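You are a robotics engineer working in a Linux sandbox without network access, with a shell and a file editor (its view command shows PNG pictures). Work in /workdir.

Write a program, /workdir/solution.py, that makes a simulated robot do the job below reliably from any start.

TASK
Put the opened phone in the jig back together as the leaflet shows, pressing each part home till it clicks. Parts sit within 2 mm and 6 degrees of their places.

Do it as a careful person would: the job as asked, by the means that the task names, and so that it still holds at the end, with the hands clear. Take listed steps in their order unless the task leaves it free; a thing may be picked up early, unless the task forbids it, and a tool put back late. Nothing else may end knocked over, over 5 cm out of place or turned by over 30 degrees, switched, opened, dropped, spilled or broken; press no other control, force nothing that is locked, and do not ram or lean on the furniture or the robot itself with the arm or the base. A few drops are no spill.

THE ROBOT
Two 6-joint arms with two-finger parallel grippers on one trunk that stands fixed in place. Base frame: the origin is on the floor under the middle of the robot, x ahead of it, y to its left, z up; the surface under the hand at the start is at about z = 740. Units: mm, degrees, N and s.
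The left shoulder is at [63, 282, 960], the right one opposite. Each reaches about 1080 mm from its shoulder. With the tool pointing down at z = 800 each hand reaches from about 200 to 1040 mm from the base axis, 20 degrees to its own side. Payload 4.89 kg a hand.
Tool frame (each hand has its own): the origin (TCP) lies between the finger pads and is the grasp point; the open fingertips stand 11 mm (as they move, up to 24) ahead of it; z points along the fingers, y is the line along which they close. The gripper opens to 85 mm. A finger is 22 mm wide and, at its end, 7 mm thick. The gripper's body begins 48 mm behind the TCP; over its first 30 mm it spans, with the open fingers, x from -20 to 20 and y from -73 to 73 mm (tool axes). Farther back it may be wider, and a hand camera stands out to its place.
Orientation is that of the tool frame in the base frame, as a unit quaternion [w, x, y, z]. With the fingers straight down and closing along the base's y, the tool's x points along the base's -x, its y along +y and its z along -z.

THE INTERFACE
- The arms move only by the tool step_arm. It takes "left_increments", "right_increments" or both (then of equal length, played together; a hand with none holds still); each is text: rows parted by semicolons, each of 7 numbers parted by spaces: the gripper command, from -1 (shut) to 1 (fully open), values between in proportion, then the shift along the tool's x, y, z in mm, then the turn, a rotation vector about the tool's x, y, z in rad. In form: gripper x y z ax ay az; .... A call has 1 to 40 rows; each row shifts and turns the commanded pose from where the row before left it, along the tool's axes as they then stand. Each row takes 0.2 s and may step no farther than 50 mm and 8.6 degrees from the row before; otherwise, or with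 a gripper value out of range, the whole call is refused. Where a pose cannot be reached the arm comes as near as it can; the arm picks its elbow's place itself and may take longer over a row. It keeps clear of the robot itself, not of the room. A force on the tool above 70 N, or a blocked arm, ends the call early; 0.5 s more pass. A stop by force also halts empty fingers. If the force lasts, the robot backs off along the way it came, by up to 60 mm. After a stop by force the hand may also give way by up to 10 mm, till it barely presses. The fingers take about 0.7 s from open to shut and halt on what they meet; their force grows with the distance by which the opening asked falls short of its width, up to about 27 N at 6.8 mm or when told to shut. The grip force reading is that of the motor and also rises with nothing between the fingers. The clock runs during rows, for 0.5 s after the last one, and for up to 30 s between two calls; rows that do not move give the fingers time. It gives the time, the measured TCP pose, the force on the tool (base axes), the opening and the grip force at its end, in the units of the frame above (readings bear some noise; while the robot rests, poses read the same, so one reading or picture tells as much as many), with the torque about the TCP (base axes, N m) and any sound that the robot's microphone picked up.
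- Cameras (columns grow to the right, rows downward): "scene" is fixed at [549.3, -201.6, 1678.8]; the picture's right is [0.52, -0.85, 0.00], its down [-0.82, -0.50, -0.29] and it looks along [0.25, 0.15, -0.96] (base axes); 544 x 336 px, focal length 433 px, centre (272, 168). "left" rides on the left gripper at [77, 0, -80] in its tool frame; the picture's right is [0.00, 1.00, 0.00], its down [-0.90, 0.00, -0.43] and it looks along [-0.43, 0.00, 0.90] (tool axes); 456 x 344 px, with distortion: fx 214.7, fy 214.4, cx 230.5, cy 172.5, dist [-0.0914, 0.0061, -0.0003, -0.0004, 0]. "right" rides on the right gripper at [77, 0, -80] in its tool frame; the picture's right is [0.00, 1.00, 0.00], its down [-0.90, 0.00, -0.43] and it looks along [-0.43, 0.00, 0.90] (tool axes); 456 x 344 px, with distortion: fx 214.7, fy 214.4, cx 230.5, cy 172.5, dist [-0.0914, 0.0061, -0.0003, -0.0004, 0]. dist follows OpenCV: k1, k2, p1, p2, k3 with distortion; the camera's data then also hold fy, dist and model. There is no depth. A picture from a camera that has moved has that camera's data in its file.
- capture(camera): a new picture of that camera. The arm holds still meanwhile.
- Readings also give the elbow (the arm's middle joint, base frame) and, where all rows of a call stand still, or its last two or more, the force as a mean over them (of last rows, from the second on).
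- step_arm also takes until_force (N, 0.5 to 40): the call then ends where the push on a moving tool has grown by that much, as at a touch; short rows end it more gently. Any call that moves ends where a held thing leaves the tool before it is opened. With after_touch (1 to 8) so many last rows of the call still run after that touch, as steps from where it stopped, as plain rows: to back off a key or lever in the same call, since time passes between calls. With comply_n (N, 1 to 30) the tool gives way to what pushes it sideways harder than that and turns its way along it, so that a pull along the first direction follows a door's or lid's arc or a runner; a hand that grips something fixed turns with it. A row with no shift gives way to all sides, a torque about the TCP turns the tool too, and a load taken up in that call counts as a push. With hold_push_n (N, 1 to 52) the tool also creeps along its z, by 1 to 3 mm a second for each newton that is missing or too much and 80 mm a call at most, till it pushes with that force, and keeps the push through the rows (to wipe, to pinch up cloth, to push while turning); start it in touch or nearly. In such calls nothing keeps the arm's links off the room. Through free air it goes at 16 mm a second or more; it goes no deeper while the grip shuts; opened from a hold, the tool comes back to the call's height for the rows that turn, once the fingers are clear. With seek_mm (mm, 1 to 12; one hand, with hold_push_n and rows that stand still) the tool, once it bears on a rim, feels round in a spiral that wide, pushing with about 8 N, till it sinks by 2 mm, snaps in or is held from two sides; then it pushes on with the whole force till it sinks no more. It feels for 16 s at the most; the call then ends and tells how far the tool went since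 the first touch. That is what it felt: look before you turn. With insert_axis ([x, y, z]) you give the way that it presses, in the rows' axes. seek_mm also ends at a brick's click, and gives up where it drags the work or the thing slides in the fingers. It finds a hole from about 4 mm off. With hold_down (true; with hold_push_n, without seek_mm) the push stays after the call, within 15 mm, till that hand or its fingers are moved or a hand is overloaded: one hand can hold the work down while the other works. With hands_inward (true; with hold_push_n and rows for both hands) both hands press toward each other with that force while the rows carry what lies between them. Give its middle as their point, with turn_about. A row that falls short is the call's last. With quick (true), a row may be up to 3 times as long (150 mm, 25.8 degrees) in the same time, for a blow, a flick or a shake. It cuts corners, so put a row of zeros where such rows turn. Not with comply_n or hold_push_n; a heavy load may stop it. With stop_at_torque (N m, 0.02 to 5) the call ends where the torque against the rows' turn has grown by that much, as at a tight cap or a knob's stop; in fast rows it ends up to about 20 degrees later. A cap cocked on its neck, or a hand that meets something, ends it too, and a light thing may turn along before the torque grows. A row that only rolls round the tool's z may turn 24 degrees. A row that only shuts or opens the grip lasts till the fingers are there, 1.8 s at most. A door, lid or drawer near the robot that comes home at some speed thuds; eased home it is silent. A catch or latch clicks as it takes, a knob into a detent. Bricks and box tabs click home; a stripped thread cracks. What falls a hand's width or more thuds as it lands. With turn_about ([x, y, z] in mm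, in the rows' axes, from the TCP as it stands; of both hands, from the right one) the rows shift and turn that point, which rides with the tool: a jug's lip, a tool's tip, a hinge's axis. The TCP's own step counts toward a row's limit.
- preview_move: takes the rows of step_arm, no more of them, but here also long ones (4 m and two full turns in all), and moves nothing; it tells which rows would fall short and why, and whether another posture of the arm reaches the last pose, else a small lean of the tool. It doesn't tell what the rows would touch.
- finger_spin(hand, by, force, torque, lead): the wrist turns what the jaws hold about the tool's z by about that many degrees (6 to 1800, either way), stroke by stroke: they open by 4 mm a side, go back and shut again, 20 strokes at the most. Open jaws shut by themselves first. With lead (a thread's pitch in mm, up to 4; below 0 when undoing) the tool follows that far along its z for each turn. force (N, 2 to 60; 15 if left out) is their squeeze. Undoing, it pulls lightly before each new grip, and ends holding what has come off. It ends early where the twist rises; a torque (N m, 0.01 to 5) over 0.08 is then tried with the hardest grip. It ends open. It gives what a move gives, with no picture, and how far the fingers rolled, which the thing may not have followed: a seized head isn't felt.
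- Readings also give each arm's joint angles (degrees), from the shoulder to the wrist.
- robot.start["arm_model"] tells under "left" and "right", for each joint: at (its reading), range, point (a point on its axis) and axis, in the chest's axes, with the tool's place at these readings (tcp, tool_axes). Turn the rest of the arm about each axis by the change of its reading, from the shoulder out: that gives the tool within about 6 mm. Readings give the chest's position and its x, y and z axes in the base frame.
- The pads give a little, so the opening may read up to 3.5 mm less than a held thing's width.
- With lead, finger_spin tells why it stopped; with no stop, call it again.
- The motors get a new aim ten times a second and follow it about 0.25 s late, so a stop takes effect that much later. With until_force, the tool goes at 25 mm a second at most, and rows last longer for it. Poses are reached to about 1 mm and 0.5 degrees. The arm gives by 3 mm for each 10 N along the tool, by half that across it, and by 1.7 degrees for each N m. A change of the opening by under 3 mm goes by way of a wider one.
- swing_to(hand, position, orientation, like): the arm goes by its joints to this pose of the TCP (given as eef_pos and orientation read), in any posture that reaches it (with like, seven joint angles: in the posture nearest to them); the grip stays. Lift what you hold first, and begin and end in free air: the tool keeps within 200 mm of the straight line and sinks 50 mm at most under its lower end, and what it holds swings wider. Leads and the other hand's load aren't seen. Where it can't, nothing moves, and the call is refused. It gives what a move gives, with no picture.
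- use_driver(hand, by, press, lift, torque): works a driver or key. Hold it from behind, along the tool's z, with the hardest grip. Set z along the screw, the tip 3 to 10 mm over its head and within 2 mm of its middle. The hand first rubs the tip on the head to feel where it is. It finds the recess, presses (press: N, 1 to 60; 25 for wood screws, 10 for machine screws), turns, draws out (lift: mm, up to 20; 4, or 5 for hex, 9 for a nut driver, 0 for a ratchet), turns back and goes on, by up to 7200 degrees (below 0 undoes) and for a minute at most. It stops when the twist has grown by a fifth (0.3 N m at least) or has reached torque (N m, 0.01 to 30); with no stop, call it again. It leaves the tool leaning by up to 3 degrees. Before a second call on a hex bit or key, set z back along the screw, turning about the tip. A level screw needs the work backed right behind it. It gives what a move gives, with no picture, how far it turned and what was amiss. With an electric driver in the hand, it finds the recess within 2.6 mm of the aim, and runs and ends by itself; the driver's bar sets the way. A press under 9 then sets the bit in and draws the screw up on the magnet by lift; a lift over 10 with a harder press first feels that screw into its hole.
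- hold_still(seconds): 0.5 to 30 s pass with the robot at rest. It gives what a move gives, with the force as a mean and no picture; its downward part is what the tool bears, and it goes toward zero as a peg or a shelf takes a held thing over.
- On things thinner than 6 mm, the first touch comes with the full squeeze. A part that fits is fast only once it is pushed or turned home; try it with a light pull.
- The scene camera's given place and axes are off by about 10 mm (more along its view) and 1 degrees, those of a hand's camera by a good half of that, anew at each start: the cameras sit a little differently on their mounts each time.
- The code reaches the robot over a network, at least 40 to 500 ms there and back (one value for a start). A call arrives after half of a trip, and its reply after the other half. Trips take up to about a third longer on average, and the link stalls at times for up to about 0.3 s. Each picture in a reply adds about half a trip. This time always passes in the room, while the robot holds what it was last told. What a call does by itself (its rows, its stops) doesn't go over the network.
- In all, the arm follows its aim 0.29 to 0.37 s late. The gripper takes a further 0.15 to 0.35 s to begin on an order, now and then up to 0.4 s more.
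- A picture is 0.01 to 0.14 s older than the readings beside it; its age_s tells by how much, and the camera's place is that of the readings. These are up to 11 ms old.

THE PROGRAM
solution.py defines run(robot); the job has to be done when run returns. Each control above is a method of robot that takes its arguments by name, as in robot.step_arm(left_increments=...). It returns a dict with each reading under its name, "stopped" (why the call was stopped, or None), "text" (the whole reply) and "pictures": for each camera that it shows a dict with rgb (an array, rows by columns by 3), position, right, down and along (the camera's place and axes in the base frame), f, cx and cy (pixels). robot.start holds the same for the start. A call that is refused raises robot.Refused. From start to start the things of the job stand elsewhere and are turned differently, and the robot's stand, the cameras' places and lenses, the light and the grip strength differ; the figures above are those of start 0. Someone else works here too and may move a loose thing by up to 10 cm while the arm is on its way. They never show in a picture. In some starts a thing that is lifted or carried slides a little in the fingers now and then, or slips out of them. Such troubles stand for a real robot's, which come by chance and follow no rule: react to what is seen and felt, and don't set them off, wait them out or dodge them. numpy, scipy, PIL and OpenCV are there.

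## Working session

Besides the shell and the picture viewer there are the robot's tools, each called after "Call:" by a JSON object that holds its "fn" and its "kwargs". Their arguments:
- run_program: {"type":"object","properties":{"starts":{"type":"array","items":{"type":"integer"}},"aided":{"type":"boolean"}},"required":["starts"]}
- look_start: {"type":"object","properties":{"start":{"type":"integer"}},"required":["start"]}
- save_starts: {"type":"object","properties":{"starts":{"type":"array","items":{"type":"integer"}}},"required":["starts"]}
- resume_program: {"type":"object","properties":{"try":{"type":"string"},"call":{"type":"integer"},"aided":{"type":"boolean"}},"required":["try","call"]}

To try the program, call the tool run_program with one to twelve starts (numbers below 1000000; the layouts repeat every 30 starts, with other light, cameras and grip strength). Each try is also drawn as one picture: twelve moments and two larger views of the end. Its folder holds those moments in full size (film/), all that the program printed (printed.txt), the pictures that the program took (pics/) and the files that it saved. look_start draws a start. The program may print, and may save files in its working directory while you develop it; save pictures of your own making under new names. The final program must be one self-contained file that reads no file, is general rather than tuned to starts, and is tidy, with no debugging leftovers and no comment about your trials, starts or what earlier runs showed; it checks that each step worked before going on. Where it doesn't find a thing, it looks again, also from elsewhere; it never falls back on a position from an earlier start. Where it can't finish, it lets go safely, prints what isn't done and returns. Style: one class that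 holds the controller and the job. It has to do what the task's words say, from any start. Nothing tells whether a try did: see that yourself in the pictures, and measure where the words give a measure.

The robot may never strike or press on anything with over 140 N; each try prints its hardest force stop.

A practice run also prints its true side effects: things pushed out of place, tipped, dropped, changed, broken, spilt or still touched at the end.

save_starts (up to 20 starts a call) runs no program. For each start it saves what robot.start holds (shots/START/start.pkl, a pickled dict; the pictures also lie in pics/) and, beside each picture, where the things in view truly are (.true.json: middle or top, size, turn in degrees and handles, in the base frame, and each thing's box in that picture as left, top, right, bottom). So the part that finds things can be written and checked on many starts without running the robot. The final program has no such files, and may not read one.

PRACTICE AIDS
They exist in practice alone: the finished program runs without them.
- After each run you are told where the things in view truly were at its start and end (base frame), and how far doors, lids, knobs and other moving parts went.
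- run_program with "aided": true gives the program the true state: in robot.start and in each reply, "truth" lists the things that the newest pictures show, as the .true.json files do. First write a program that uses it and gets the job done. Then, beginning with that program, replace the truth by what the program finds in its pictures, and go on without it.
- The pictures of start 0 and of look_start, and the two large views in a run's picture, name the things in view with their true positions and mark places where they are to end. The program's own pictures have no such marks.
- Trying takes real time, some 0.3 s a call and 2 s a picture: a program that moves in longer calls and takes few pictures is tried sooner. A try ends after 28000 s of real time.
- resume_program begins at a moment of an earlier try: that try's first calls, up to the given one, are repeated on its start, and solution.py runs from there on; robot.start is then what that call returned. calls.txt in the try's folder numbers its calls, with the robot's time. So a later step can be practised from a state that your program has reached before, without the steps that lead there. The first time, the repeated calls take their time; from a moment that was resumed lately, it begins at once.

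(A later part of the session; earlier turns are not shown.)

View /workdir/tmp/a.png

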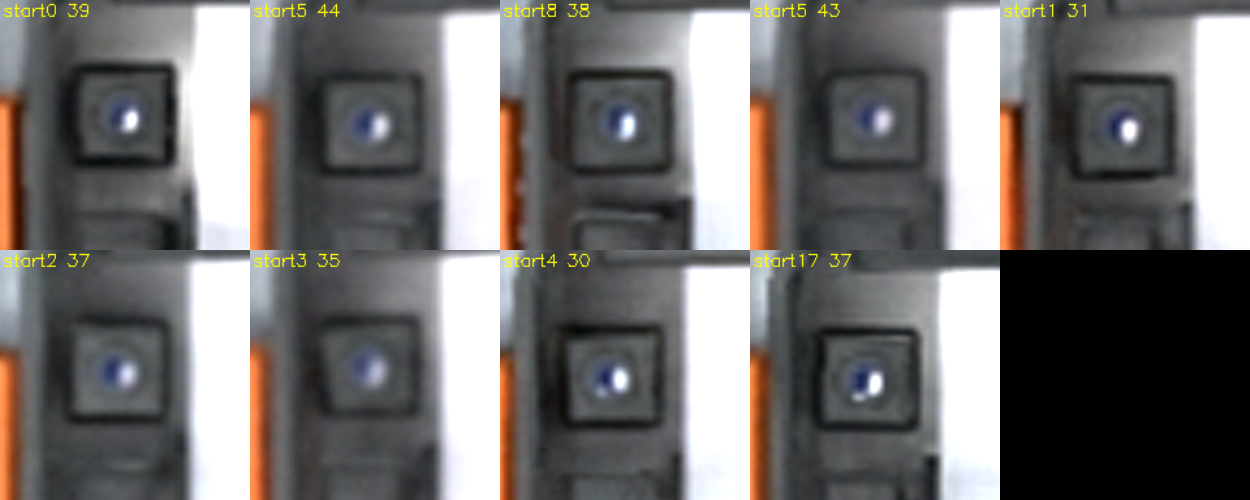

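View /workdir/runs/020_start4/film.png

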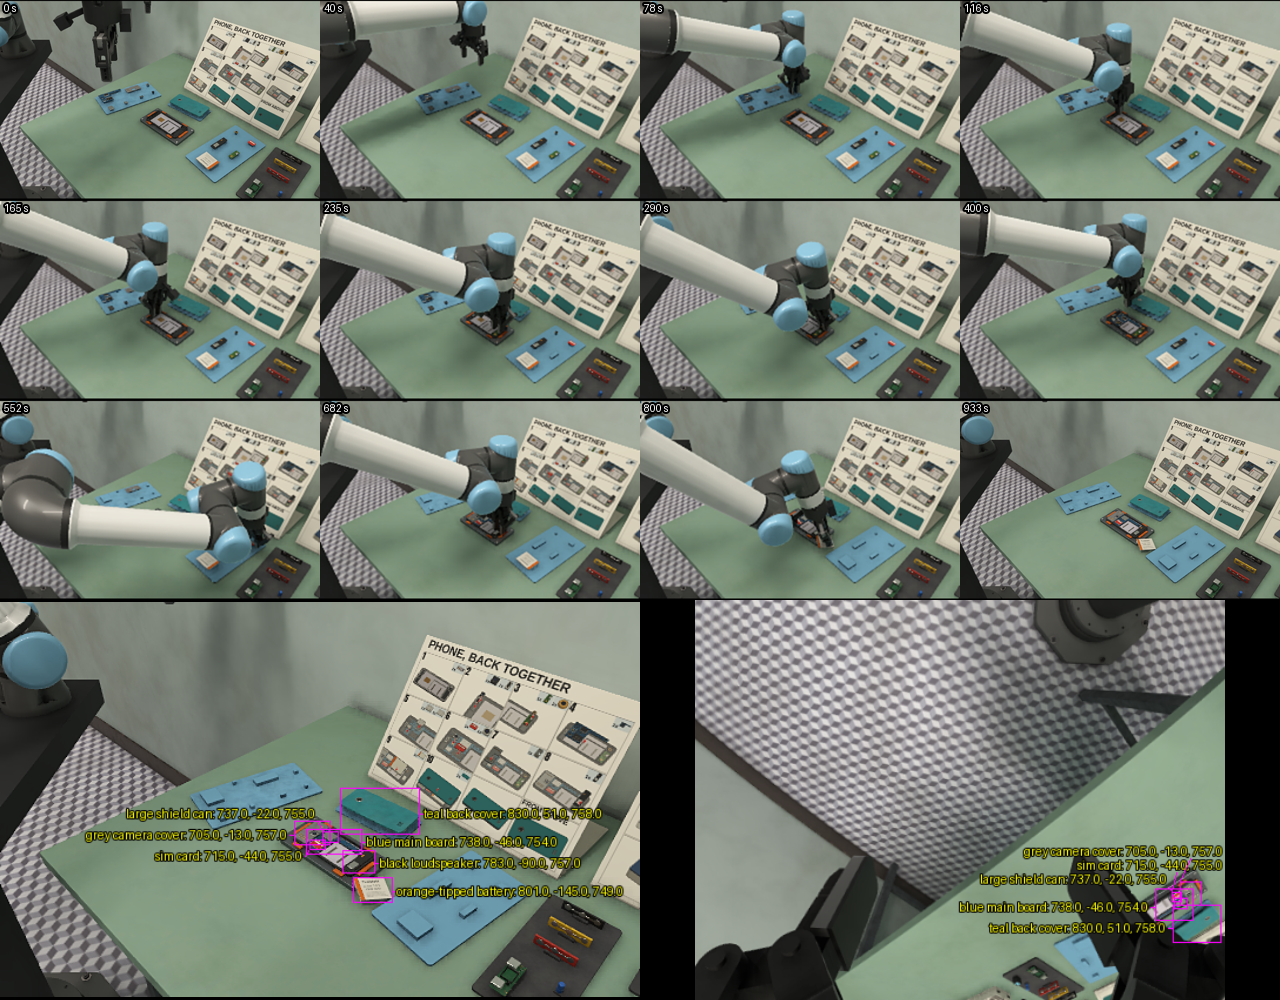

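```bash
cd /workdir && cat src/a_geo.py src/b_draw.py
```

```text
"""Puts the opened phone in the jig back together, in the order of its leaflet.

Units are mm, degrees and N. Poses are 4 x 4 matrices. A thing's frame lies in its top face,
z up; in the assembled phone all frames are parallel, x toward the port end. A hand's frame is
its tool frame turned so that z points up the fingers and x away from the hand's camera.
"""
from types import SimpleNamespace as Record

import cv2
import numpy as np
from scipy.fft import irfft2, next_fast_len, rfft2
from scipy.ndimage import gaussian_filter1d
from scipy.optimize import least_squares
from scipy.spatial.transform import Rotation

inv, norm = np.linalg.inv, np.linalg.norm


# ---------------------------------------------------------------- geometry

def frame(position=(0, 0, 0), axes=np.eye(3)):
    pose = np.eye(4)
    pose[:3, :3], pose[:3, 3] = axes, position
    return pose


def at(x=0, y=0, z=0, yaw=0, lean=0):
    """A pose turned about z, then leant so that its -z swings toward its +x."""
    return frame((x, y, z), Rotation.from_euler("ZY", (yaw, -lean), degrees=True).as_matrix())


def nudge(vector):
    """The pose of a shift and a rotation vector."""
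    return frame(vector[:3], Rotation.from_rotvec(vector[3:6]).as_matrix())


def difference(a, b):
    """The shift and rotation vector, in a's axes, that lead from a to b."""
    step = inv(a) @ b
    return np.r_[step[:3, 3], Rotation.from_matrix(step[:3, :3]).as_rotvec()]


def carry(pose, points):
    return np.asarray(points, float) @ pose[:3, :3].T + pose[:3, 3]


def yaw_of(pose):
    return np.degrees(np.arctan2(-pose[0, 1], pose[1, 1]))


def wrap(angle, period=360):
    return (angle + period / 2) % period - period / 2


def crossing(starts, ends):
    """The point nearest to lines, each given by two of its points."""
    rays = [(b - a) / norm(b - a) for a, b in zip(starts, ends)]
    across = [np.eye(3) - np.outer(ray, ray) for ray in rays]
    return np.linalg.solve(sum(across), sum(m @ a for m, a in zip(across, starts)))


def box(x0, x1, y0, y1, radii=(0, 0, 0, 0)):
    """Counter-clockwise outline of a rectangle; the radii run from the (x1, y1) corner on."""
    points = []
    corners = ((x1, y1, 1, 1), (x0, y1, -1, 1), (x0, y0, -1, -1), (x1, y0, 1, -1))
    for quarter, ((x, y, sx, sy), r) in enumerate(zip(corners, radii)):
        for a in np.radians(np.linspace(0, 90, 7 if r else 1) + 90 * quarter):
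            points.append((x + r * (np.cos(a) - sx), y + r * (np.sin(a) - sy)))
    return np.array(points)


def disc(x, y, r):
    a = np.linspace(0, 2 * np.pi, 24, endpoint=False)
    return np.c_[x + r * np.cos(a), y + r * np.sin(a)]


# ---------------------------------------------------------------- what the things look like

# A drawing lists patches, later ones on top: outline, height, colour (None for an opening) and
# the height of the wall under its edge (None where the edge is not one to measure).
TRAY, MAT, JIG = (88, 130, 162), (112, 145, 122), (98, 102, 110)
BLACK, DARK, STEEL, GOLD = (30, 32, 33), (44, 47, 47), (150, 160, 157), (188, 165, 105)
BOARD, PLATE, ORANGE = (50, 78, 102), (150, 150, 162), (172, 95, 45)

HANDSET = [(box(*clamp), 0, ORANGE, 3) for clamp in (
    (-58, -37.8, 33, 42), (37.8, 58, 33, 42), (-58, -37.8, -42, -33), (37.8, 58, -42, -33),
    (-77.9, -69, -20, 20), (69, 77.9, -20, 20))] + [
    (box(-70.5, 70.5, -34.5, 34.5, (9, 9, 9, 9)), 2.8, BLACK, None),
    (box(-53, 46.2, -29, 29), 0, PLATE, None),
    (box(-39, -18.2, -7.05, 11.5), 0, (115, 92, 52), 0),
    (box(2.55, 6.55, -23.3, 4.6), 0, (78, 82, 78), 0),
    (box(28.55, 32.55, -23.3, 4.6), 0, (78, 82, 78), 0)]


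def can(x, y):
    holes = [(disc(i * x / 2, j * y / 2, 0.55), 0, DARK, 0) for i in (-1, 1) for j in (-1, 1)]
    return [(box(-x, x, -y, y), 0, STEEL, 2.4)] + holes


DRAWINGS = {
    "small camera": [(box(-4, 4, -4, 4), 0, (35, 37, 39), 3.5),
                     (disc(0, 0, 1.7), 0.4, (60, 63, 80), 0)],
    "earpiece": [(box(-3, 3, -7, 7), 0, STEEL, 3), (box(-1.5, 1.5, -5, 5), 0, BLACK, 0)],
    "port board": [(box(-7, 7, -19, 19), 0, (64, 98, 56), 1.1),
                   (disc(0, -10, 3.5), 0.2, (160, 135, 65), 0),
                   (box(2, 7, 5.5, 12.5), 2.2, STEEL, None)],
    "coin motor": [(disc(0, 0, 5), 0, (135, 115, 62), 3), (disc(0, 0, 2.5), 0.2, BLACK, 0)],
    "main board": [
        (np.array([(47.5, 28), (-47.5, 28), (-47.5, -28), (-3.3, -28), (-3.3, 17.6),
                   (47.5, 17.6)]), 0, BOARD, 1.1),
        (box(-26.4, -8.2, 8.8, 23), 1.3, (170, 178, 178), 1.3),
        (box(-25.3, -9.3, 9.9, 21.9), 1.3, DARK, 0),
        (box(-44.1, -34.9, -21.8, -14.6), 1.3, (170, 178, 178), 1.3),
        (box(-43, -36, -20.7, -15.7), 1.3, DARK, 0),
        (box(-29.5, -4.3, -24.5, -6.3), 1.4, STEEL, 1.4),
        (box(-28.4, -5.4, -23.4, -7.4), 1.2, DARK, 0),
        (box(-42.4, -36.4, -2, 2), 0.1, GOLD, 0),
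        (box(38.8, 44.4, 20, 25.6), 0.9, DARK, 1)] + [
        (box(x - 1.3, x + 1.3, y - 0.7, y + 0.7), 0.5, GOLD, 0)
        for x in (-22.2, -17.7, -13.2) for y in (-17.4, -13.4)],
    "small can": can(6.5, 5.5),
    "large can": can(11, 9),
    "sim card": [(np.array([(11, 7.5), (-11, 7.5), (-11, -7.5), (7.5, -7.5), (11, -4)]),
                  0, (162, 60, 54), 1),
                 (box(-9, 9, 2.2, 5.4), 0, (205, 203, 197), 0)],
    "large camera": [(box(-5.5, 5.5, -5.5, 5.5), 0, STEEL, 3.6),
                     (disc(0, 0, 4.1), 0.2, DARK, 0), (disc(0, 0, 2.2), 0.4, (58, 61, 88), 0)],
    "camera cover": [(box(-15, 15, -30.7, 30.7, (0, 6, 6, 0)), 0, (100, 105, 107), 2),
                     (box(0.3, 13.3, -6.5, 6.5), 0, None, -1)] + [
        (box(-11, 9, y - 0.8, y + 0.8), 0.1, GOLD, 0) for y in (-23.2, -18.2, 22.8)],
    "loudspeaker": [(box(-9, 9, -30.7, 30.7, (6, 0, 0, 6)), 0, DARK, 2),
                    (box(-5.5, 5.5, -22, -5), 0.2, STEEL, 0),
                    (box(-4.9, -2.2, 12, 18), 0.2, (170, 118, 52), 0)],
    "battery": [(box(-26, 26, -22, 22), 0, (165, 170, 162), 5),
                (box(-26, -19, -22, 22), 0, ORANGE, 5)],
    "back cover": [(box(-70, 70, -34, 34, (9, 9, 9, 9)), 0, (50, 113, 120), 4),
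                   (disc(-45, 0, 6.8), 0.4, STEEL, 0), (disc(-45, 0, 5.2), 0.6, DARK, 0)] + [
        (box(x - 0.5, x + 0.5, -20, -7), 0.2, (25, 58, 62), 0) for x in (52.6, 54.9, 57.1, 59.4)],
}
```

```bash
cd /workdir && cat src/c_vis.py
```

```text
# ---------------------------------------------------------------- measuring in pictures

def log_colour(rgb):
    return np.log(np.asarray(rgb, np.float32) + 12)


def fingertip(opening):
    """How far the fingertips stand beyond the TCP."""
    return np.sqrt(57.15 ** 2 - (opening / 2 - 5.5) ** 2) - 32.9


def project(view, points):
    q = carry(inv(view.camera), points)
    fx, fy, cx, cy, k1, k2, p1, p2 = view.lens
    x, y = np.moveaxis(q[..., :2] / np.maximum(q[..., 2:], 1), -1, 0)
    r = x * x + y * y
    radial = 1 + k1 * r + k2 * r * r
    return np.stack([cx + fx * (x * radial + 2 * p1 * x * y + p2 * (r + 2 * x * x)),
                     cy + fy * (y * radial + 2 * p2 * x * y + p1 * (r + 2 * y * y))], -1)


def in_sight(view, points, margin=1.0):
    """Which points lie in the picture and are not hidden by the hand's own fingers."""
    u, v = np.moveaxis(project(view, points), -1, 0)
    eye = carry(inv(view.hand), view.camera[:3, 3])
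    ray = carry(inv(view.hand), points) - eye
    to_tips = (-fingertip(view.opening) - margin - eye[2]) / np.minimum(ray[..., 2], -1)
    to_far_side = (11 + margin - eye[0]) / np.maximum(ray[..., 0], 1)
    last = eye + np.minimum(np.minimum(to_tips, to_far_side), 1)[..., None] * ray
    hidden = (last[..., 0] > -11 - margin) & (abs(last[..., 1]) > view.opening / 2 - margin)
    height, width = view.image.shape[:2]
    return (u > 3) & (u < width - 4) & (v > 3) & (v < height - 45) & ~hidden


def sample(view, points):
    pixels = project(view, points).astype(np.float32)
    return cv2.remap(view.image, pixels[..., 0], pixels[..., 1], cv2.INTER_CUBIC,
                     borderMode=cv2.BORDER_REPLICATE)


def edges_of(drawing, ground):
    """Points along a drawing's edges, with their normals, contrasts and walls."""
    outlines = [patch[0].astype(np.float32) for patch in drawing]
    colours = [log_colour(patch[2] or ground) for patch in drawing] + [log_colour(ground)]

    def patch_at(point):
        for index in reversed(range(len(outlines))):
            if cv2.pointPolygonTest(outlines[index], tuple(map(float, point)), False) > 0:
                return index
        return -1

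    rows = []
    for index, (outline, height, _, wall) in enumerate(drawing):
        for a, b in zip(outline, np.roll(outline, -1, 0)) if wall is not None else ():
            length = norm(b - a)
            along = (b - a) / length
            normal = np.array([along[1], -along[0]])
            count = int(np.clip(length - 1, 1, 24))
            for offset in (np.arange(count) - (count - 1) / 2) * (length - 1) / count:
                point = (a + b) / 2 + offset * along
                outside = patch_at(point + 0.2 * normal)
                contrast = colours[index] - colours[outside]
                if patch_at(point - 0.2 * normal) == index > outside and norm(contrast) > 0.15:
                    rows.append([*point, height, *normal, 0, *contrast, wall,
                                 min(1, length / count), index])
    rows = np.array(rows)
    return Record(points=rows[:, :3], normals=rows[:, 3:6], contrast=rows[:, 6:9],
                  wall=rows[:, 9], weight=rows[:, 10], patch=rows[:, 11])


def trace(view, edges, pose, reach):
    """Seeks each edge point along its normal: the offsets, and how they vary with the pose."""
    ray = carry(inv(pose), view.camera[:3, 3]) - edges.points
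    slant = (ray * edges.normals).sum(1) / ray[:, 2]
    steps = np.arange(-reach - 0.3, reach + 0.31, 0.1)
    across = edges.points[:, None] + steps[:, None] * edges.normals[:, None]
    along = np.cross(edges.normals, (0, 0, 1))[:, None]
    profile = sum(sample(view, carry(pose, across + side * along)) for side in (-0.3, 0, 0.3)) / 3
    strength = norm(edges.contrast, axis=1)
    profile = profile / (profile.mean(1, keepdims=True) + 12)
    signal = (profile * edges.contrast[:, None]).sum(-1) / strength[:, None]
    slope = -gaussian_filter1d(signal, 2.5, axis=1, order=1, mode="nearest")[:, 3:-3]
    peak = slope.argmax(1)
    inner = np.clip(peak, 1, slope.shape[1] - 2)
    a, b, c = (slope[np.arange(len(peak)), inner + i] for i in (-1, 0, 1))
    offset = steps[inner + 3] + 0.05 * (a - c) / np.minimum(a + c - 2 * b, -1e-9)
    usable = in_sight(view, carry(pose, edges.points)) & (slant * edges.wall < 0.3)
    found = usable & (peak == inner) & (b > 0.004 + 0.012 * strength)
    pull = edges.normals - np.outer(slant, (0, 0, 1))
    return Record(offset=offset, usable=usable, found=found,
                  rates=np.c_[pull, np.cross(edges.points, pull)],
                  weight=edges.weight * (120 / norm(ray, axis=1)) ** 2)


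def fit(views, edges, guess, slack, reaches=(2, 1.3, 0.8, 0.8)):
    """Moves a drawing onto the edges in the views. Slack tells how far off the guess may be.

    Returns the pose and the share of the edges in sight that agree with it.
    """
    stiffness = 1 / np.r_[slack[:3], np.radians(slack[3:])] ** 2
    pose = guess
    for reach in reaches:
        traces = [trace(view, edges, pose, reach) for view in views]
        offset, usable, found, rates, weight = (
            np.concatenate([getattr(one, key) for one in traces])
            for key in ("offset", "usable", "found", "rates", "weight"))
        step, drift = np.zeros(6), difference(guess, pose)
        for scale in np.geomspace(reach, 0.25, 8):
            trust = found * weight / (1 + ((offset - rates @ step) / scale) ** 2) / 0.4 ** 2
            step = np.linalg.solve(rates.T @ (rates * trust[:, None]) + np.diag(stiffness),
                                   rates.T @ (offset * trust) - stiffness * drift)
        pose = pose @ nudge(step)
    agree = found & (abs(offset - rates @ step) < 0.45)
    return pose, weight[agree].sum() / max(weight[usable].sum(), 0.2 * weight.sum() / len(views))


def radius_of(drawing):
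    return max(norm(patch[0], axis=1).max() for patch in drawing)


def slopes(rgb, softness):
    """Smoothed gradients of brightness and hue, in x and in y."""
    opponents = np.float32([[0.58, 0.58, 0.58], [1.4, 0, -1.4], [0.8, -1.6, 0.8]])
    image = cv2.GaussianBlur(log_colour(np.maximum(rgb, 0)) @ opponents.T, (0, 0), softness)
    both = [cv2.Sobel(image, cv2.CV_32F, i, 1 - i, scale=1 / 8) for i in (1, 0)]
    return np.dstack(both).transpose(2, 0, 1).copy()


def render(drawing, ground, yaw, pixel):
    """The drawing from above, with its origin in the middle pixel."""
    fine = 5
    outlines = [patch[0] @ at(yaw=yaw)[:2, :2].T / pixel for patch in drawing]
    half = np.ceil(abs(np.vstack(outlines)).max(0) + 3).astype(int)
    image = np.full((*(fine * (2 * half[::-1] + 1)), 3), ground, np.uint8)
    for outline, patch in zip(outlines, drawing):
        corners = np.round(((outline + half) * fine + fine // 2) * 16).astype(np.int32)
        cv2.fillPoly(image, [corners], patch[2] or ground, shift=4)
    return cv2.resize(image, tuple(map(int, 2 * half + 1)), interpolation=cv2.INTER_AREA)


def match(view, drawing, ground, centre, span, yaws, count=1):
    """The best places for a drawing in the plane of the pose centre: a list of (score, pose)."""
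    radius = radius_of(drawing)
    grain = norm(view.camera[:3, 3] - centre[:3, 3]) / view.lens[0]
    pixel = np.clip(radius / 20, grain, 2 * grain)
    steps = np.arange(-(span + radius) // pixel - 8, (span + radius) // pixel + 9) * pixel
    grid = carry(centre, np.stack([*np.meshgrid(steps, steps), np.zeros((len(steps),) * 2)], -1))
    seen = in_sight(view, grid, 4)
    if seen.sum() < 200:
        return []
    left, top, width, height = cv2.boundingRect(seen.astype(np.uint8))
    window = np.s_[top:top + height, left:left + width]
    grid, seen = grid[window], seen[window]
    found = slopes(sample(view, grid), 0.8)
    found *= seen / (norm(found, axis=0) + 0.06)
    shape = [next_fast_len(int(side + radius / pixel + 6), True) for side in seen.shape]
    found = rfft2(found, shape)
    best, best_yaw = np.full(seen.shape, -1.0), np.zeros(seen.shape)
    for yaw in yaws:
        wanted = slopes(render(drawing, ground, yaw, pixel), 0.8)
        size = norm(wanted, axis=0)
        wanted = rfft2(wanted / (size + 0.15), shape)
        score = np.roll(irfft2((found * wanted.conj()).sum(0), shape),
                        np.array(size.shape) // 2, (0, 1))[:height, :width]
        score /= (size / (size + 0.15)).sum()
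        best_yaw[score > best] = yaw
        best = np.maximum(best, score)
    best[norm(grid - centre[:3, 3], axis=-1) > span] = -1
    hits = []
    for _ in range(count):
        spot = np.unravel_index(best.argmax(), best.shape)
        hits.append((best[spot], at(*grid[spot], yaw_of(centre) + best_yaw[spot])))
        best[norm(grid - grid[spot], axis=-1) < radius] = -1
    return hits
```

```bash
cd /workdir && cat src/d_job.py
```

```text
# ---------------------------------------------------------------- how each part is handled

def part(name, seat, rest, period, grips, presses, clear, ground=BLACK, base=None):
    """seat: its top face when home, in the frame of the handset or of its base part.
    rest: the height of that face over the handset's floor while it waits on its rest.
    period: the turn after which it looks the same; 0 if it is round.
    grips: (turn of the hand, width, x, y). presses: (turn of the hand, x, y, height).
    clear: how high the fingertips stay as they open, to spare the parts beside the seat.
    ground: the colour around its seat.
    """
    return Record(name=name, seat=at(*seat), rest=rest, period=period, grips=grips,
                  presses=presses, clear=clear, ground=ground, base=base,
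                  drawing=DRAWINGS[name], radius=radius_of(DRAWINGS[name]))


PARTS = [
    part("small camera", (-60.2, 17.2, 3.5), 3.5, 90, [(0, 8, 5, 0)], [(0, 6, 0, 0)], 2.8),
    part("earpiece", (-60.6, 0, 3), 3, 180, [(0, 14, 5.5, 0)], [(0, 6, -1, 0)], 4),
    part("port board", (57, -8.2, 1.1), 1.1, 360, [(90, 14, 0, 0)],
         [(90, -1, 0, 2.2), (90, -1, -8, 0)], 4),
    part("coin motor", (57, 21, 3), 2.8, 0, [(90, 10, 0, 0)], [(90, 0, -3, 0)], 4),
    part("main board", (-5.4, 0, 1.1), 1.1, 360, [(0, 56, -24, 0), (90, 44.2, -25.4, 0)],
         [(90, -24, 0, 1.4), (0, -20, 12, 1.4)], 4),
    part("small can", (-39.5, -18.2, 2.4), 0.8, 180, [(90, 13, 0, 0)], [(90, 0, 1, 0)],
         3.3, BOARD, "main board"),
    part("large can", (-17.3, 15.9, 2.4), 0.8, 180, [(90, 22, 0, 2)], [(0, 0, 0, 0)],
         3.3, BOARD, "main board"),
    part("large camera", (-39.4, 0, 4), 3.8, 90, [(0, 11, 0, 0)], [(0, 0, 0, 0)],
         4.2, BOARD, "main board"),
    part("sim card", (-16.9, -15.4, 1.4), 1, 360, [(0, 15, 0, 0), (90, 22, 0, 0)],
         [(0, 0, 0, 0)], 4.2, (92, 94, 94), "main board"),
    part("camera cover", (-51.7, 0, 5.3), 1, 360, [(90, 30, 0, 0)],
         [(0, 0, 0, 0), (0, 0, 16, 0), (0, 0, -16, 0)], 4.3),
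    part("loudspeaker", (57.3, 0, 5.4), 1.7, 360, [(90, 18, 0, 0)],
         [(90, 0, 0, 0), (90, 0, 15, 0), (90, 0, -15, 0)], 4.2),
    part("battery", (19.8, -7.7, 5), 5.2, 360, [(0, 44, 0, 0), (90, 52, 0, 0)],
         [(90, 0, 0, 0), (90, -14, 0, 0), (90, 14, 0, 0)], 3.6),
    part("back cover", (0, 0, 7), 6.9, 360, [(0, 68, 0, 0), (0, 68, 25, 0), (0, 68, -25, 0)],
         [(90, 0, 0, 0), (90, -40, 0, 0), (90, 40, 0, 0)], 0, JIG),
]

FLOOR_GUESS = 753           # the handset's floor, a little over the bench
TRAVEL = 38                 # height of the TCP over that floor between places
DEPTH = 4.2                 # how far the fingertips reach below the top of a part
STROKE = 4.6                # a smaller change of the opening would go by way of a wider one
OPEN = 85
GROUNDS = (TRAY, MAT, JIG, PLATE, BOARD, BLACK)
AROUND = ((-200, -80), (-200, 90), (0, 90), (200, 90), (200, -50))
FARTHER = ((0, -90), (-200, -220), (0, -220), (200, -200))
TOOL = np.diag([-1.0, 1, -1, 1])
CAMERA = frame((-77, 0, 80), Rotation.from_matrix(
    np.transpose([(0, 1, 0), (0.9023, 0, 0.4311), (0.4311, 0, -0.9023)])).as_matrix())
SIDE = {"left": 1, "right": -1}


class PhoneAssembly:
    """Drives the arms, looks through the hand cameras and does the job."""

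    def __init__(self, robot):
        self.robot = robot
        self.reply = robot.start
        self.hand = "right"
        self.asked = {hand: OPEN for hand in SIDE}
        self.sounds = []
        self.mounts = {}
        self.handset = at(z=FLOOR_GUESS)
        self.sightings = {}
        self.handled = set()
        self.seated = {}
        self.held = None

    # ------------------------------------------------------------ the arms

    def reading(self, name):
        return self.reply[f"{self.hand}_{name}"]

    def pose(self):
        w, x, y, z = self.reading("orientation")
        return frame(self.reading("eef_pos"), Rotation.from_quat((x, y, z, w)).as_matrix()) @ TOOL

    def arm_for(self, hand, pose):
        """The azimuth of the arm's plane and the shoulder-to-wrist distance for a hand pose."""
        shoulder = np.add(self.reply["chest position"], (60, 420 * SIDE[hand], 0))
        wrist = carry(pose, (0, 0, 242)) - shoulder
        azimuth = np.arctan2(wrist[1], wrist[0]) + SIDE[hand] * np.arcsin(133 / norm(wrist[:2]))
        ahead = np.array([np.cos(azimuth), np.sin(azimuth), 0])
        link = np.cross(np.cross((0, 0, 1), ahead), pose[:3, 2])
        joint = wrist - 100 * link / norm(link)
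        return np.degrees(azimuth), np.hypot(joint @ ahead, joint[2])

    def reaches(self, hand, pose):
        azimuth, stretch = self.arm_for(hand, pose)
        return stretch < 808 and abs(wrap(yaw_of(pose) - azimuth)) < 165

    def bearing(self, hand, pose):
        """The direction from a shoulder to a place."""
        return np.degrees(np.arctan2(pose[1, 3] - 420 * SIDE[hand], pose[0, 3] - 60))

    def send(self, steps, openings=None, **options):
        """Plays steps in the hand's axes; tells whether something stopped them."""
        openings = [self.asked[self.hand]] * len(steps) if openings is None else openings
        rows = [" ".join(f"{value:.5f}" for value in
                         (np.clip(opening / 42.5 - 1, -1, 1), *step * np.tile((-1, 1, -1), 2)))
                for step, opening in zip(steps, openings)]
        self.asked[self.hand] = openings[-1]
        for first in range(0, len(rows), 40):
            increments = {f"{self.hand}_increments": "; ".join(rows[first:first + 40])}
            self.reply = self.robot.step_arm(**increments, **options)
            for line in self.reply["text"].splitlines():
                if line.startswith("heard:"):
                    self.sounds += [word.strip() for word in line[6:].split(",")]
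            if self.reply["stopped"]:
                return True
        return False

    def move(self, target, stride=40, pause=0, **options):
        """Goes straight to a pose, turning the way that the wrist's range allows."""
        start = self.pose()
        middle = self.arm_for(self.hand, target)[0]
        yaws = [middle + wrap(yaw_of(pose) - middle) for pose in (start, target)]
        leans = [(at(yaw=-yaw) @ pose)[:3, :3] for yaw, pose in zip(yaws, (start, target))]
        swing = Rotation.from_matrix(leans[0].T @ leans[1]).as_rotvec()
        shift = target[:3, 3] - start[:3, 3]
        angle = np.hypot(yaws[1] - yaws[0], np.degrees(norm(swing)))
        count = int(max(norm(shift) / stride, angle / 7.8)) + 1
        path = [at(*(start[:3, 3] + s * shift), (1 - s) * yaws[0] + s * yaws[1])
                @ frame(axes=leans[0] @ Rotation.from_rotvec(s * swing).as_matrix())
                for s in np.linspace(0, 1, count + 1)]
        steps = [difference(a, b) for a, b in zip(path, path[1:])]
        return self.send(steps + [np.zeros(6)] * pause, **options)

    def rise(self, height, stride=40, **options):
        return self.move(at(z=height) @ self.pose(), stride, **options)

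    def travel(self, target, pause=0):
        """Goes to a pose by way of a height that clears the bench; tells whether it got there."""
        level = self.handset[2, 3] + TRAVEL
        if self.pose()[2, 3] < level - 3 and self.rise(level - self.pose()[2, 3], 10):
            return False
        low = target[2, 3] < level - 1
        if self.move(at(z=low * (level - target[2, 3])) @ target, pause=pause * (not low)):
            return False
        return not (low and self.move(target, 5, pause, until_force=4))

    def settle(self, target, tolerance=0.45):
        """Corrects the pose until the fingertips stand where they should."""
        tips = (0, 0, -fingertip(self.reading("opening")))
        for attempt in range(14):
            error = carry(target, tips) - carry(self.pose(), tips)
            error_here = error @ at(yaw=yaw_of(target))[:3, :3]
            step = difference(self.pose(), target)
            askew = np.degrees(norm(step[3:])) > 0.6
            if abs(error_here).max() < tolerance + 0.02 * attempt and not askew:
                return
            step = step if askew else np.r_[error @ self.pose()[:3, :3], 0, 0, 0]
            self.send([step, np.zeros(6)])

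    def fingers(self, opening, **options):
        self.send([np.zeros(6)] * 5, [opening] * 5, **options)

    def park(self):
        """Lifts the hand and draws it back to its own side."""
        self.rise(max(0, self.handset[2, 3] + 120 - self.pose()[2, 3]))
        self.move(at(400, 500 * SIDE[self.hand], 1030))

    def change_to(self, hand):
        if hand != self.hand:
            self.park()
            self.hand = hand
        if hand not in self.mounts:
            self.calibrate()

    # ------------------------------------------------------------ the cameras

    def picture(self):
        data = self.robot.capture(camera=self.hand)["pictures"][self.hand]
        axes = Rotation.from_matrix(np.c_[data["right"], data["down"], data["along"]])
        offset, correction = self.mounts.get(self.hand, (np.zeros(3), np.eye(4)))
        given = frame(data["position"] + offset, axes.as_matrix())
        return Record(image=data["rgb"].astype(np.float32), camera=given @ correction,
                      hand=given @ inv(CAMERA), opening=self.reading("opening"),
                      lens=(data["f"], data["fy"], data["cx"], data["cy"], *data["dist"][:4]))

    def look(self, place, yaw, distance, angle, lean=0):
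        """Takes a picture that shows a place at an angle from the fingers' direction."""
        for lean in range(lean, 41, 4):
            hand = at(*place[:3, 3], yaw, lean) @ at(lean=angle) @ at(z=distance)
            hand = hand @ at(lean=-angle) @ at(*-CAMERA[:3, 3])
            hand[2, 3] = max(hand[2, 3], self.handset[2, 3] + TRAVEL)
            if self.reaches(self.hand, hand):
                self.travel(hand, pause=2)
                return self.picture()
        return None

    def find_handset(self):
        """Looks over the bench from high up until the handset in its jig shows."""
        for x, y in ((640, 0), (640, -250), (640, 250), (420, 0), (420, -250), (420, 250)):
            place = at(x, y, FLOOR_GUESS)
            view = self.look(place, 0, 330, 10)
            hits = view and match(view, HANDSET, JIG, place, 330, range(-180, 180, 5))
            if hits and hits[0][0] > 0.4:
                self.handset = hits[0][1]
                return
        raise RuntimeError("the handset was not found")

    def handset_drawing(self):
        """The handset with its seated parts; their own edges are left out."""
        return HANDSET + [(carry(pose, np.insert(DRAWINGS[name][0][0], 2, 0, 1))[:, :2], 0,
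                           DRAWINGS[name][0][2], None) for name, pose in self.seated.items()]

    def calibrate(self):
        """Finds how the hand's camera sits, and the handset's pose, from views all round it."""
        drawing = self.handset_drawing()
        edges = edges_of(drawing, JIG)
        marks = np.array([(x, y, 0) for x in (-60, 0, 60) for y in (-35, 0, 35)])
        facing = yaw_of(self.handset) + 90 * round(
            (self.bearing(self.hand, self.handset) - yaw_of(self.handset)) / 90)
        views, pixels, offsets = [], [], []
        self.asked[self.hand] = OPEN
        for turn, lean in ((0, -24), (-90, -24), (-90, 24), (0, 24), (90, 24), (90, -24), (0, 0)):
            view = self.look(self.handset, facing + turn, 165, 12, lean)
            if view is None:
                continue
            offsets.append((self.pose() @ CAMERA - view.camera)[:3, 3])
            hits = match(view, drawing, JIG, self.handset, 30, range(-6, 7, 2))
            pose, share = fit([view], edges, hits[0][1], (5, 5, 10, 2, 2, 3),
                              (3, 2, 2, 1.3, 0.8, 0.8))
            if share > 0.6:
                views.append(view)
                pixels.append(project(view, carry(pose, marks)))
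        if len(views) < 5:
            raise RuntimeError(f"the {self.hand} camera did not show the handset well")
        offset = np.mean(offsets, 0)

        def errors(x):
            corners = carry(self.handset @ at(*x[6:]), marks)
            return np.ravel([project(Record(camera=at(*offset) @ view.camera @ nudge(x),
                                            lens=view.lens), corners) - seen
                             for view, seen in zip(views, pixels)])

        x = least_squares(errors, np.zeros(10), loss="soft_l1", f_scale=0.3, x_scale="jac").x
        sd = errors(x).std()
        self.mounts[self.hand] = offset, nudge(x)
        self.handset = self.handset @ at(*x[6:])
        self.note("calibrated", x, sd, len(views), offset)

    def note(self, *things):
        pass

    def survey(self, parts, places, grounds=(TRAY,)):
        """Looks down on places and notes where the parts may lie, the likeliest first."""
        self.asked[self.hand] = OPEN
        hits = {part.name: [] for part in parts}
        for place in places:
            view = self.look(place, yaw_of(self.handset) + 90, 215, 12)
            for part in parts if view else ():
                yaws = range(0, part.period or 1, int(np.clip(150 / part.radius, 5, 15)))
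                level = at(*place[:2, 3], self.handset[2, 3] + part.rest, yaw_of(self.handset))
                for ground in grounds:
                    hits[part.name] += match(view, part.drawing, ground, level, 150, yaws, 3)
        for part in sorted(parts, key=lambda part: -part.radius):
            ranked = sorted(hits[part.name],
                            key=lambda hit: 0.2 * self.covered(part, hit[1]) - hit[0])
            self.sightings[part.name] = []
            for score, pose in ranked:
                if score > 0.33 and all(norm((pose - other)[:2, 3]) > 8
                                        for other in self.sightings[part.name]):
                    self.sightings[part.name].append(self.upright(part, pose))

    def covered(self, part, pose):
        """Whether a place lies on a larger part, whose marks may look like this one."""
        for other in PARTS:
            if other.radius > part.radius and self.sightings.get(other.name):
                x, y, _ = carry(inv(self.sightings[other.name][0]), pose[:3, 3])
                outline = other.drawing[0][0].astype(np.float32)
                if cv2.pointPolygonTest(outline, (x, y), True) > -2:
                    return True
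        return False

    def upright(self, part, pose):
        """Of the poses in which a part looks the same, the one turned least from its seat."""
        yaw = wrap(yaw_of(pose) - yaw_of(self.handset), part.period or 1e-6)
        return at(*pose[:3, 3], yaw_of(self.handset) + yaw)

    def measure(self, part, guess):
        """Measures a loose part from two sides; None if it is not there."""
        self.asked[self.hand] = OPEN
        views, spots = [], []
        for turn in (30, -30):
            view = self.look(guess, self.bearing(self.hand, guess) + turn,
                             max(135, 2.4 * part.radius), 24)
            yaws = range(-12, 13, 3) if part.period else [0]
            hits = [(*hit, ground) for ground in GROUNDS if view
                    for hit in match(view, part.drawing, ground, guess, 14, yaws)]
            if not hits:
                return None
            score, guess, ground = max(hits, key=lambda hit: hit[0])
            views.append(view)
            spots.append(guess[:3, 3])
        guess = at(*crossing([view.camera[:3, 3] for view in views], spots), yaw_of(guess))
        sunk = self.handset[2, 3] + part.rest - guess[2, 3]
        resting = abs(sunk) < 3 and part.name not in self.handled
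        if resting:
            guess[:3, 3] = np.mean(spots, 0)
        slack = (3, 3, 0.1, 0.01, 0.01) if resting else (3, 3, 2, 4, 4)
        pose, share = fit(views, edges_of(part.drawing, ground), guess,
                          (*slack, 6 if part.period else 0.01))
        self.note("measured", part.name, score, share, pose, sunk, GROUNDS.index(ground))
        return self.upright(part, pose) if share > 0.56 and -15 < sunk < 25 else None

    def seat(self, part):
        return self.handset @ self.seated.get(part.base, np.eye(4)) @ part.seat

    def inspect(self, part):
        """Looks straight down on a part's seat; gives the part's pose there, or None."""
        seat = self.seat(part)
        view = self.look(seat, yaw_of(self.handset) + 90, 128 + 0.3 * part.radius, 4, -4)
        hits = view and match(view, part.drawing, part.ground, seat, 5,
                              range(-15, 16, 3) if part.period else [0])
        if not hits:
            return None
        pose, share = fit([view], edges_of(part.drawing, part.ground), hits[0][1],
                          (2, 2, 0.01, 0.01, 0.01, 8 if part.period else 0.01))
        self.note("inspected", part.name, hits[0][0], share, pose)
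        return pose if share > 0.5 else None

    def in_place(self, part, pose, distance, angle):
        offset = inv(self.seat(part)) @ pose
        return norm(offset[:2, 3]) < distance and abs(yaw_of(offset)) < angle

    def find(self, part):
        """Measures a part where it was last seen; failing that, looks farther and farther."""
        waiting = [other for other in PARTS if other.name not in self.seated]
        around, farther = ([self.handset @ at(*place) for place in places]
                           for places in (AROUND, FARTHER))
        here = at(*self.pose()[:2, 3], self.handset[2, 3])
        for parts, places, grounds in (((), (), ()), ([part], [here], GROUNDS),
                                       (waiting, around, (TRAY,)),
                                       ([part], around + farther, GROUNDS)):
            self.survey(parts, places, grounds)
            for guess in self.sightings[part.name][:3]:
                way = self.plan(part, guess, False)
                if way:
                    self.change_to(way.hand)
                    pose = self.measure(part, guess)
                    if pose is not None:
                        self.sightings[part.name] = [pose]
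                        return pose
        raise RuntimeError(f"the {part.name} was not found")

    # ------------------------------------------------------------ handling a part

    def plan(self, part, pose, pinch):
        """The best way to take a part to its seat, or None.

        A part that lies flat on something is pinched, with the corners of the leant fingertips.
        """
        seat, outward = self.seat(part), yaw_of(self.handset) + 90
        ways = []
        for hand in SIDE:
            for rank, (turn, width, x, y) in enumerate(part.grips):
                lies = pose if part.period else at(*pose[:3, 3], self.bearing(hand, pose) - turn)
                for flip in (0, 180):
                    for lean in range(20 * pinch, 37, 2):
                        grip = at(x, y, 0, turn + flip, lean) @ at(
                            min(lean / 4, 5), 0, fingertip(width) - DEPTH)
                        if pinch:
                            grip = (at(x, y, -DEPTH, turn + flip) @ at(-1, lean=lean)
                                    @ at(11, 0, fingertip(width)))
                        away = abs(wrap(yaw_of(lies @ grip) - outward))
                        if (away < 122 and self.reaches(hand, lies @ grip)
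                                and self.reaches(hand, seat @ grip)):
                            cost = lean + away / 40 + 3 * rank + 4 * (hand != self.hand)
                            ways.append(Record(cost=cost, hand=hand, width=width, grip=grip,
                                               lies=lies))
                            break
        return min(ways, key=lambda way: way.cost, default=None)

    def holding(self):
        return -1.6 < self.reading("opening") - self.held.width < 2

    def pick(self, part, pose, pinch=False):
        """Takes a part and lifts it a little; tells whether it is in the fingers."""
        way = self.plan(part, pose, pinch)
        if way is None:
            raise RuntimeError(f"the {part.name} lies out of reach")
        self.change_to(way.hand)
        self.handled.add(part.name)
        target = way.lies @ way.grip
        self.asked[self.hand] = way.width + 7
        if not self.travel(at(z=9) @ target):
            return False
        self.settle(at(z=7) @ target, 0.6 if pinch else 1)
        touched = self.move(target, 0.5 if pinch else 1.5, until_force=2.5)
        if touched and not pinch:
            self.note("blocked", part.name, difference(target, self.pose())[:3])
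            self.rise(8, 4)
            return self.pick(part, pose, True)
        push = {"hold_push_n": 4} if touched else {}
        if not touched:
            self.settle(target)
        self.fingers(way.width + 1.3, **push)
        self.fingers(way.width + 1.3 - STROKE, **push)
        x, _, z = difference(way.lies @ way.grip, self.pose())[:3]
        self.held = Record(width=way.width, pose=inv(way.grip @ at(x, 0, z)))
        self.note("gripped", part.name, way, np.array([x, _, z]))
        return not self.rise(8, 3) and self.holding()

    def put(self, part):
        """Lets the held part down into its seat; tells whether it got there."""
        target = self.seat(part) @ at(z=1.6) @ inv(self.held.pose)
        corners = carry(target, [(x, 0, -fingertip(self.held.width)) for x in (-11, 11)])
        target = at(z=max(0, self.handset[2, 3] + part.clear - corners[:, 2].min())) @ target
        if not (self.travel(at(z=5) @ target, pause=1) and self.holding()):
            return False
        self.note("over", part.name)
        self.settle(at(z=4) @ target, 0.8)
        if self.move(target, 0.5, until_force=2):
            target[2, 3] = self.pose()[2, 3] + 0.6
            self.note("touched", part.name)
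        self.settle(target)
        self.note("releasing", part.name)
        self.fingers(self.reading("opening") + STROKE)
        self.note("released", part.name)
        self.held = None
        self.sightings[part.name] = [self.seat(part)]
        self.rise(8, 4)
        return True

    def press(self, part):
        """Presses a part with the shut fingertips; tells whether it clicked."""
        self.asked[self.hand] = 0
        clicks = self.sounds.count("snap")
        for turn, x, y, height in part.presses:
            target = self.seat(part) @ at(x, y, height + fingertip(0) + 4, turn)
            self.travel(target)
            self.settle(target, 0.9)
            self.rise(-6.5, 0.5, until_force=3)
            if self.sounds.count("snap") == clicks:
                self.send([np.zeros(6)] * 4, hold_push_n=8)
            self.note("pressed", part.name)
            self.rise(6, 6)
            if self.sounds.count("snap") > clicks:
                return True
        return False

    def assemble(self, part):
        """Lays a part in its seat, as often as that takes, and presses it home."""
        pose = self.find(part)
        for _ in range(7):
            clicks = self.sounds.count("snap")
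            laid = self.pick(part, pose) and self.put(part)
            if not laid:
                self.note("lost", part.name)
                self.held = None
            self.asked[self.hand] = 0 if laid else OPEN
            pose = self.inspect(part) if laid else None
            if pose is None:
                pose = self.find(part)
            clicked = self.sounds.count("snap") > clicks
            if clicked or self.in_place(part, pose, 1.7, 5) and self.press(part):
                break
        else:
            raise RuntimeError(f"the {part.name} did not click home")
        last = self.inspect(part)
        pose = pose if last is None else last
        self.sightings[part.name] = [pose]
        self.seated[part.name] = inv(self.handset) @ pose
        self.note("done", part.name, self.in_place(part, pose, 2, 6))

    def run(self):
        self.hand = "left"
        self.park()
        self.hand = "right"
        try:
            self.find_handset()
            self.calibrate()
            self.survey(PARTS, [self.handset @ at(*place) for place in AROUND])
            for part in PARTS:
                self.assemble(part)
        except RuntimeError as trouble:
            print("Not done:", trouble)
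        self.park()


def run(robot):
    PhoneAssembly(robot).run()
```

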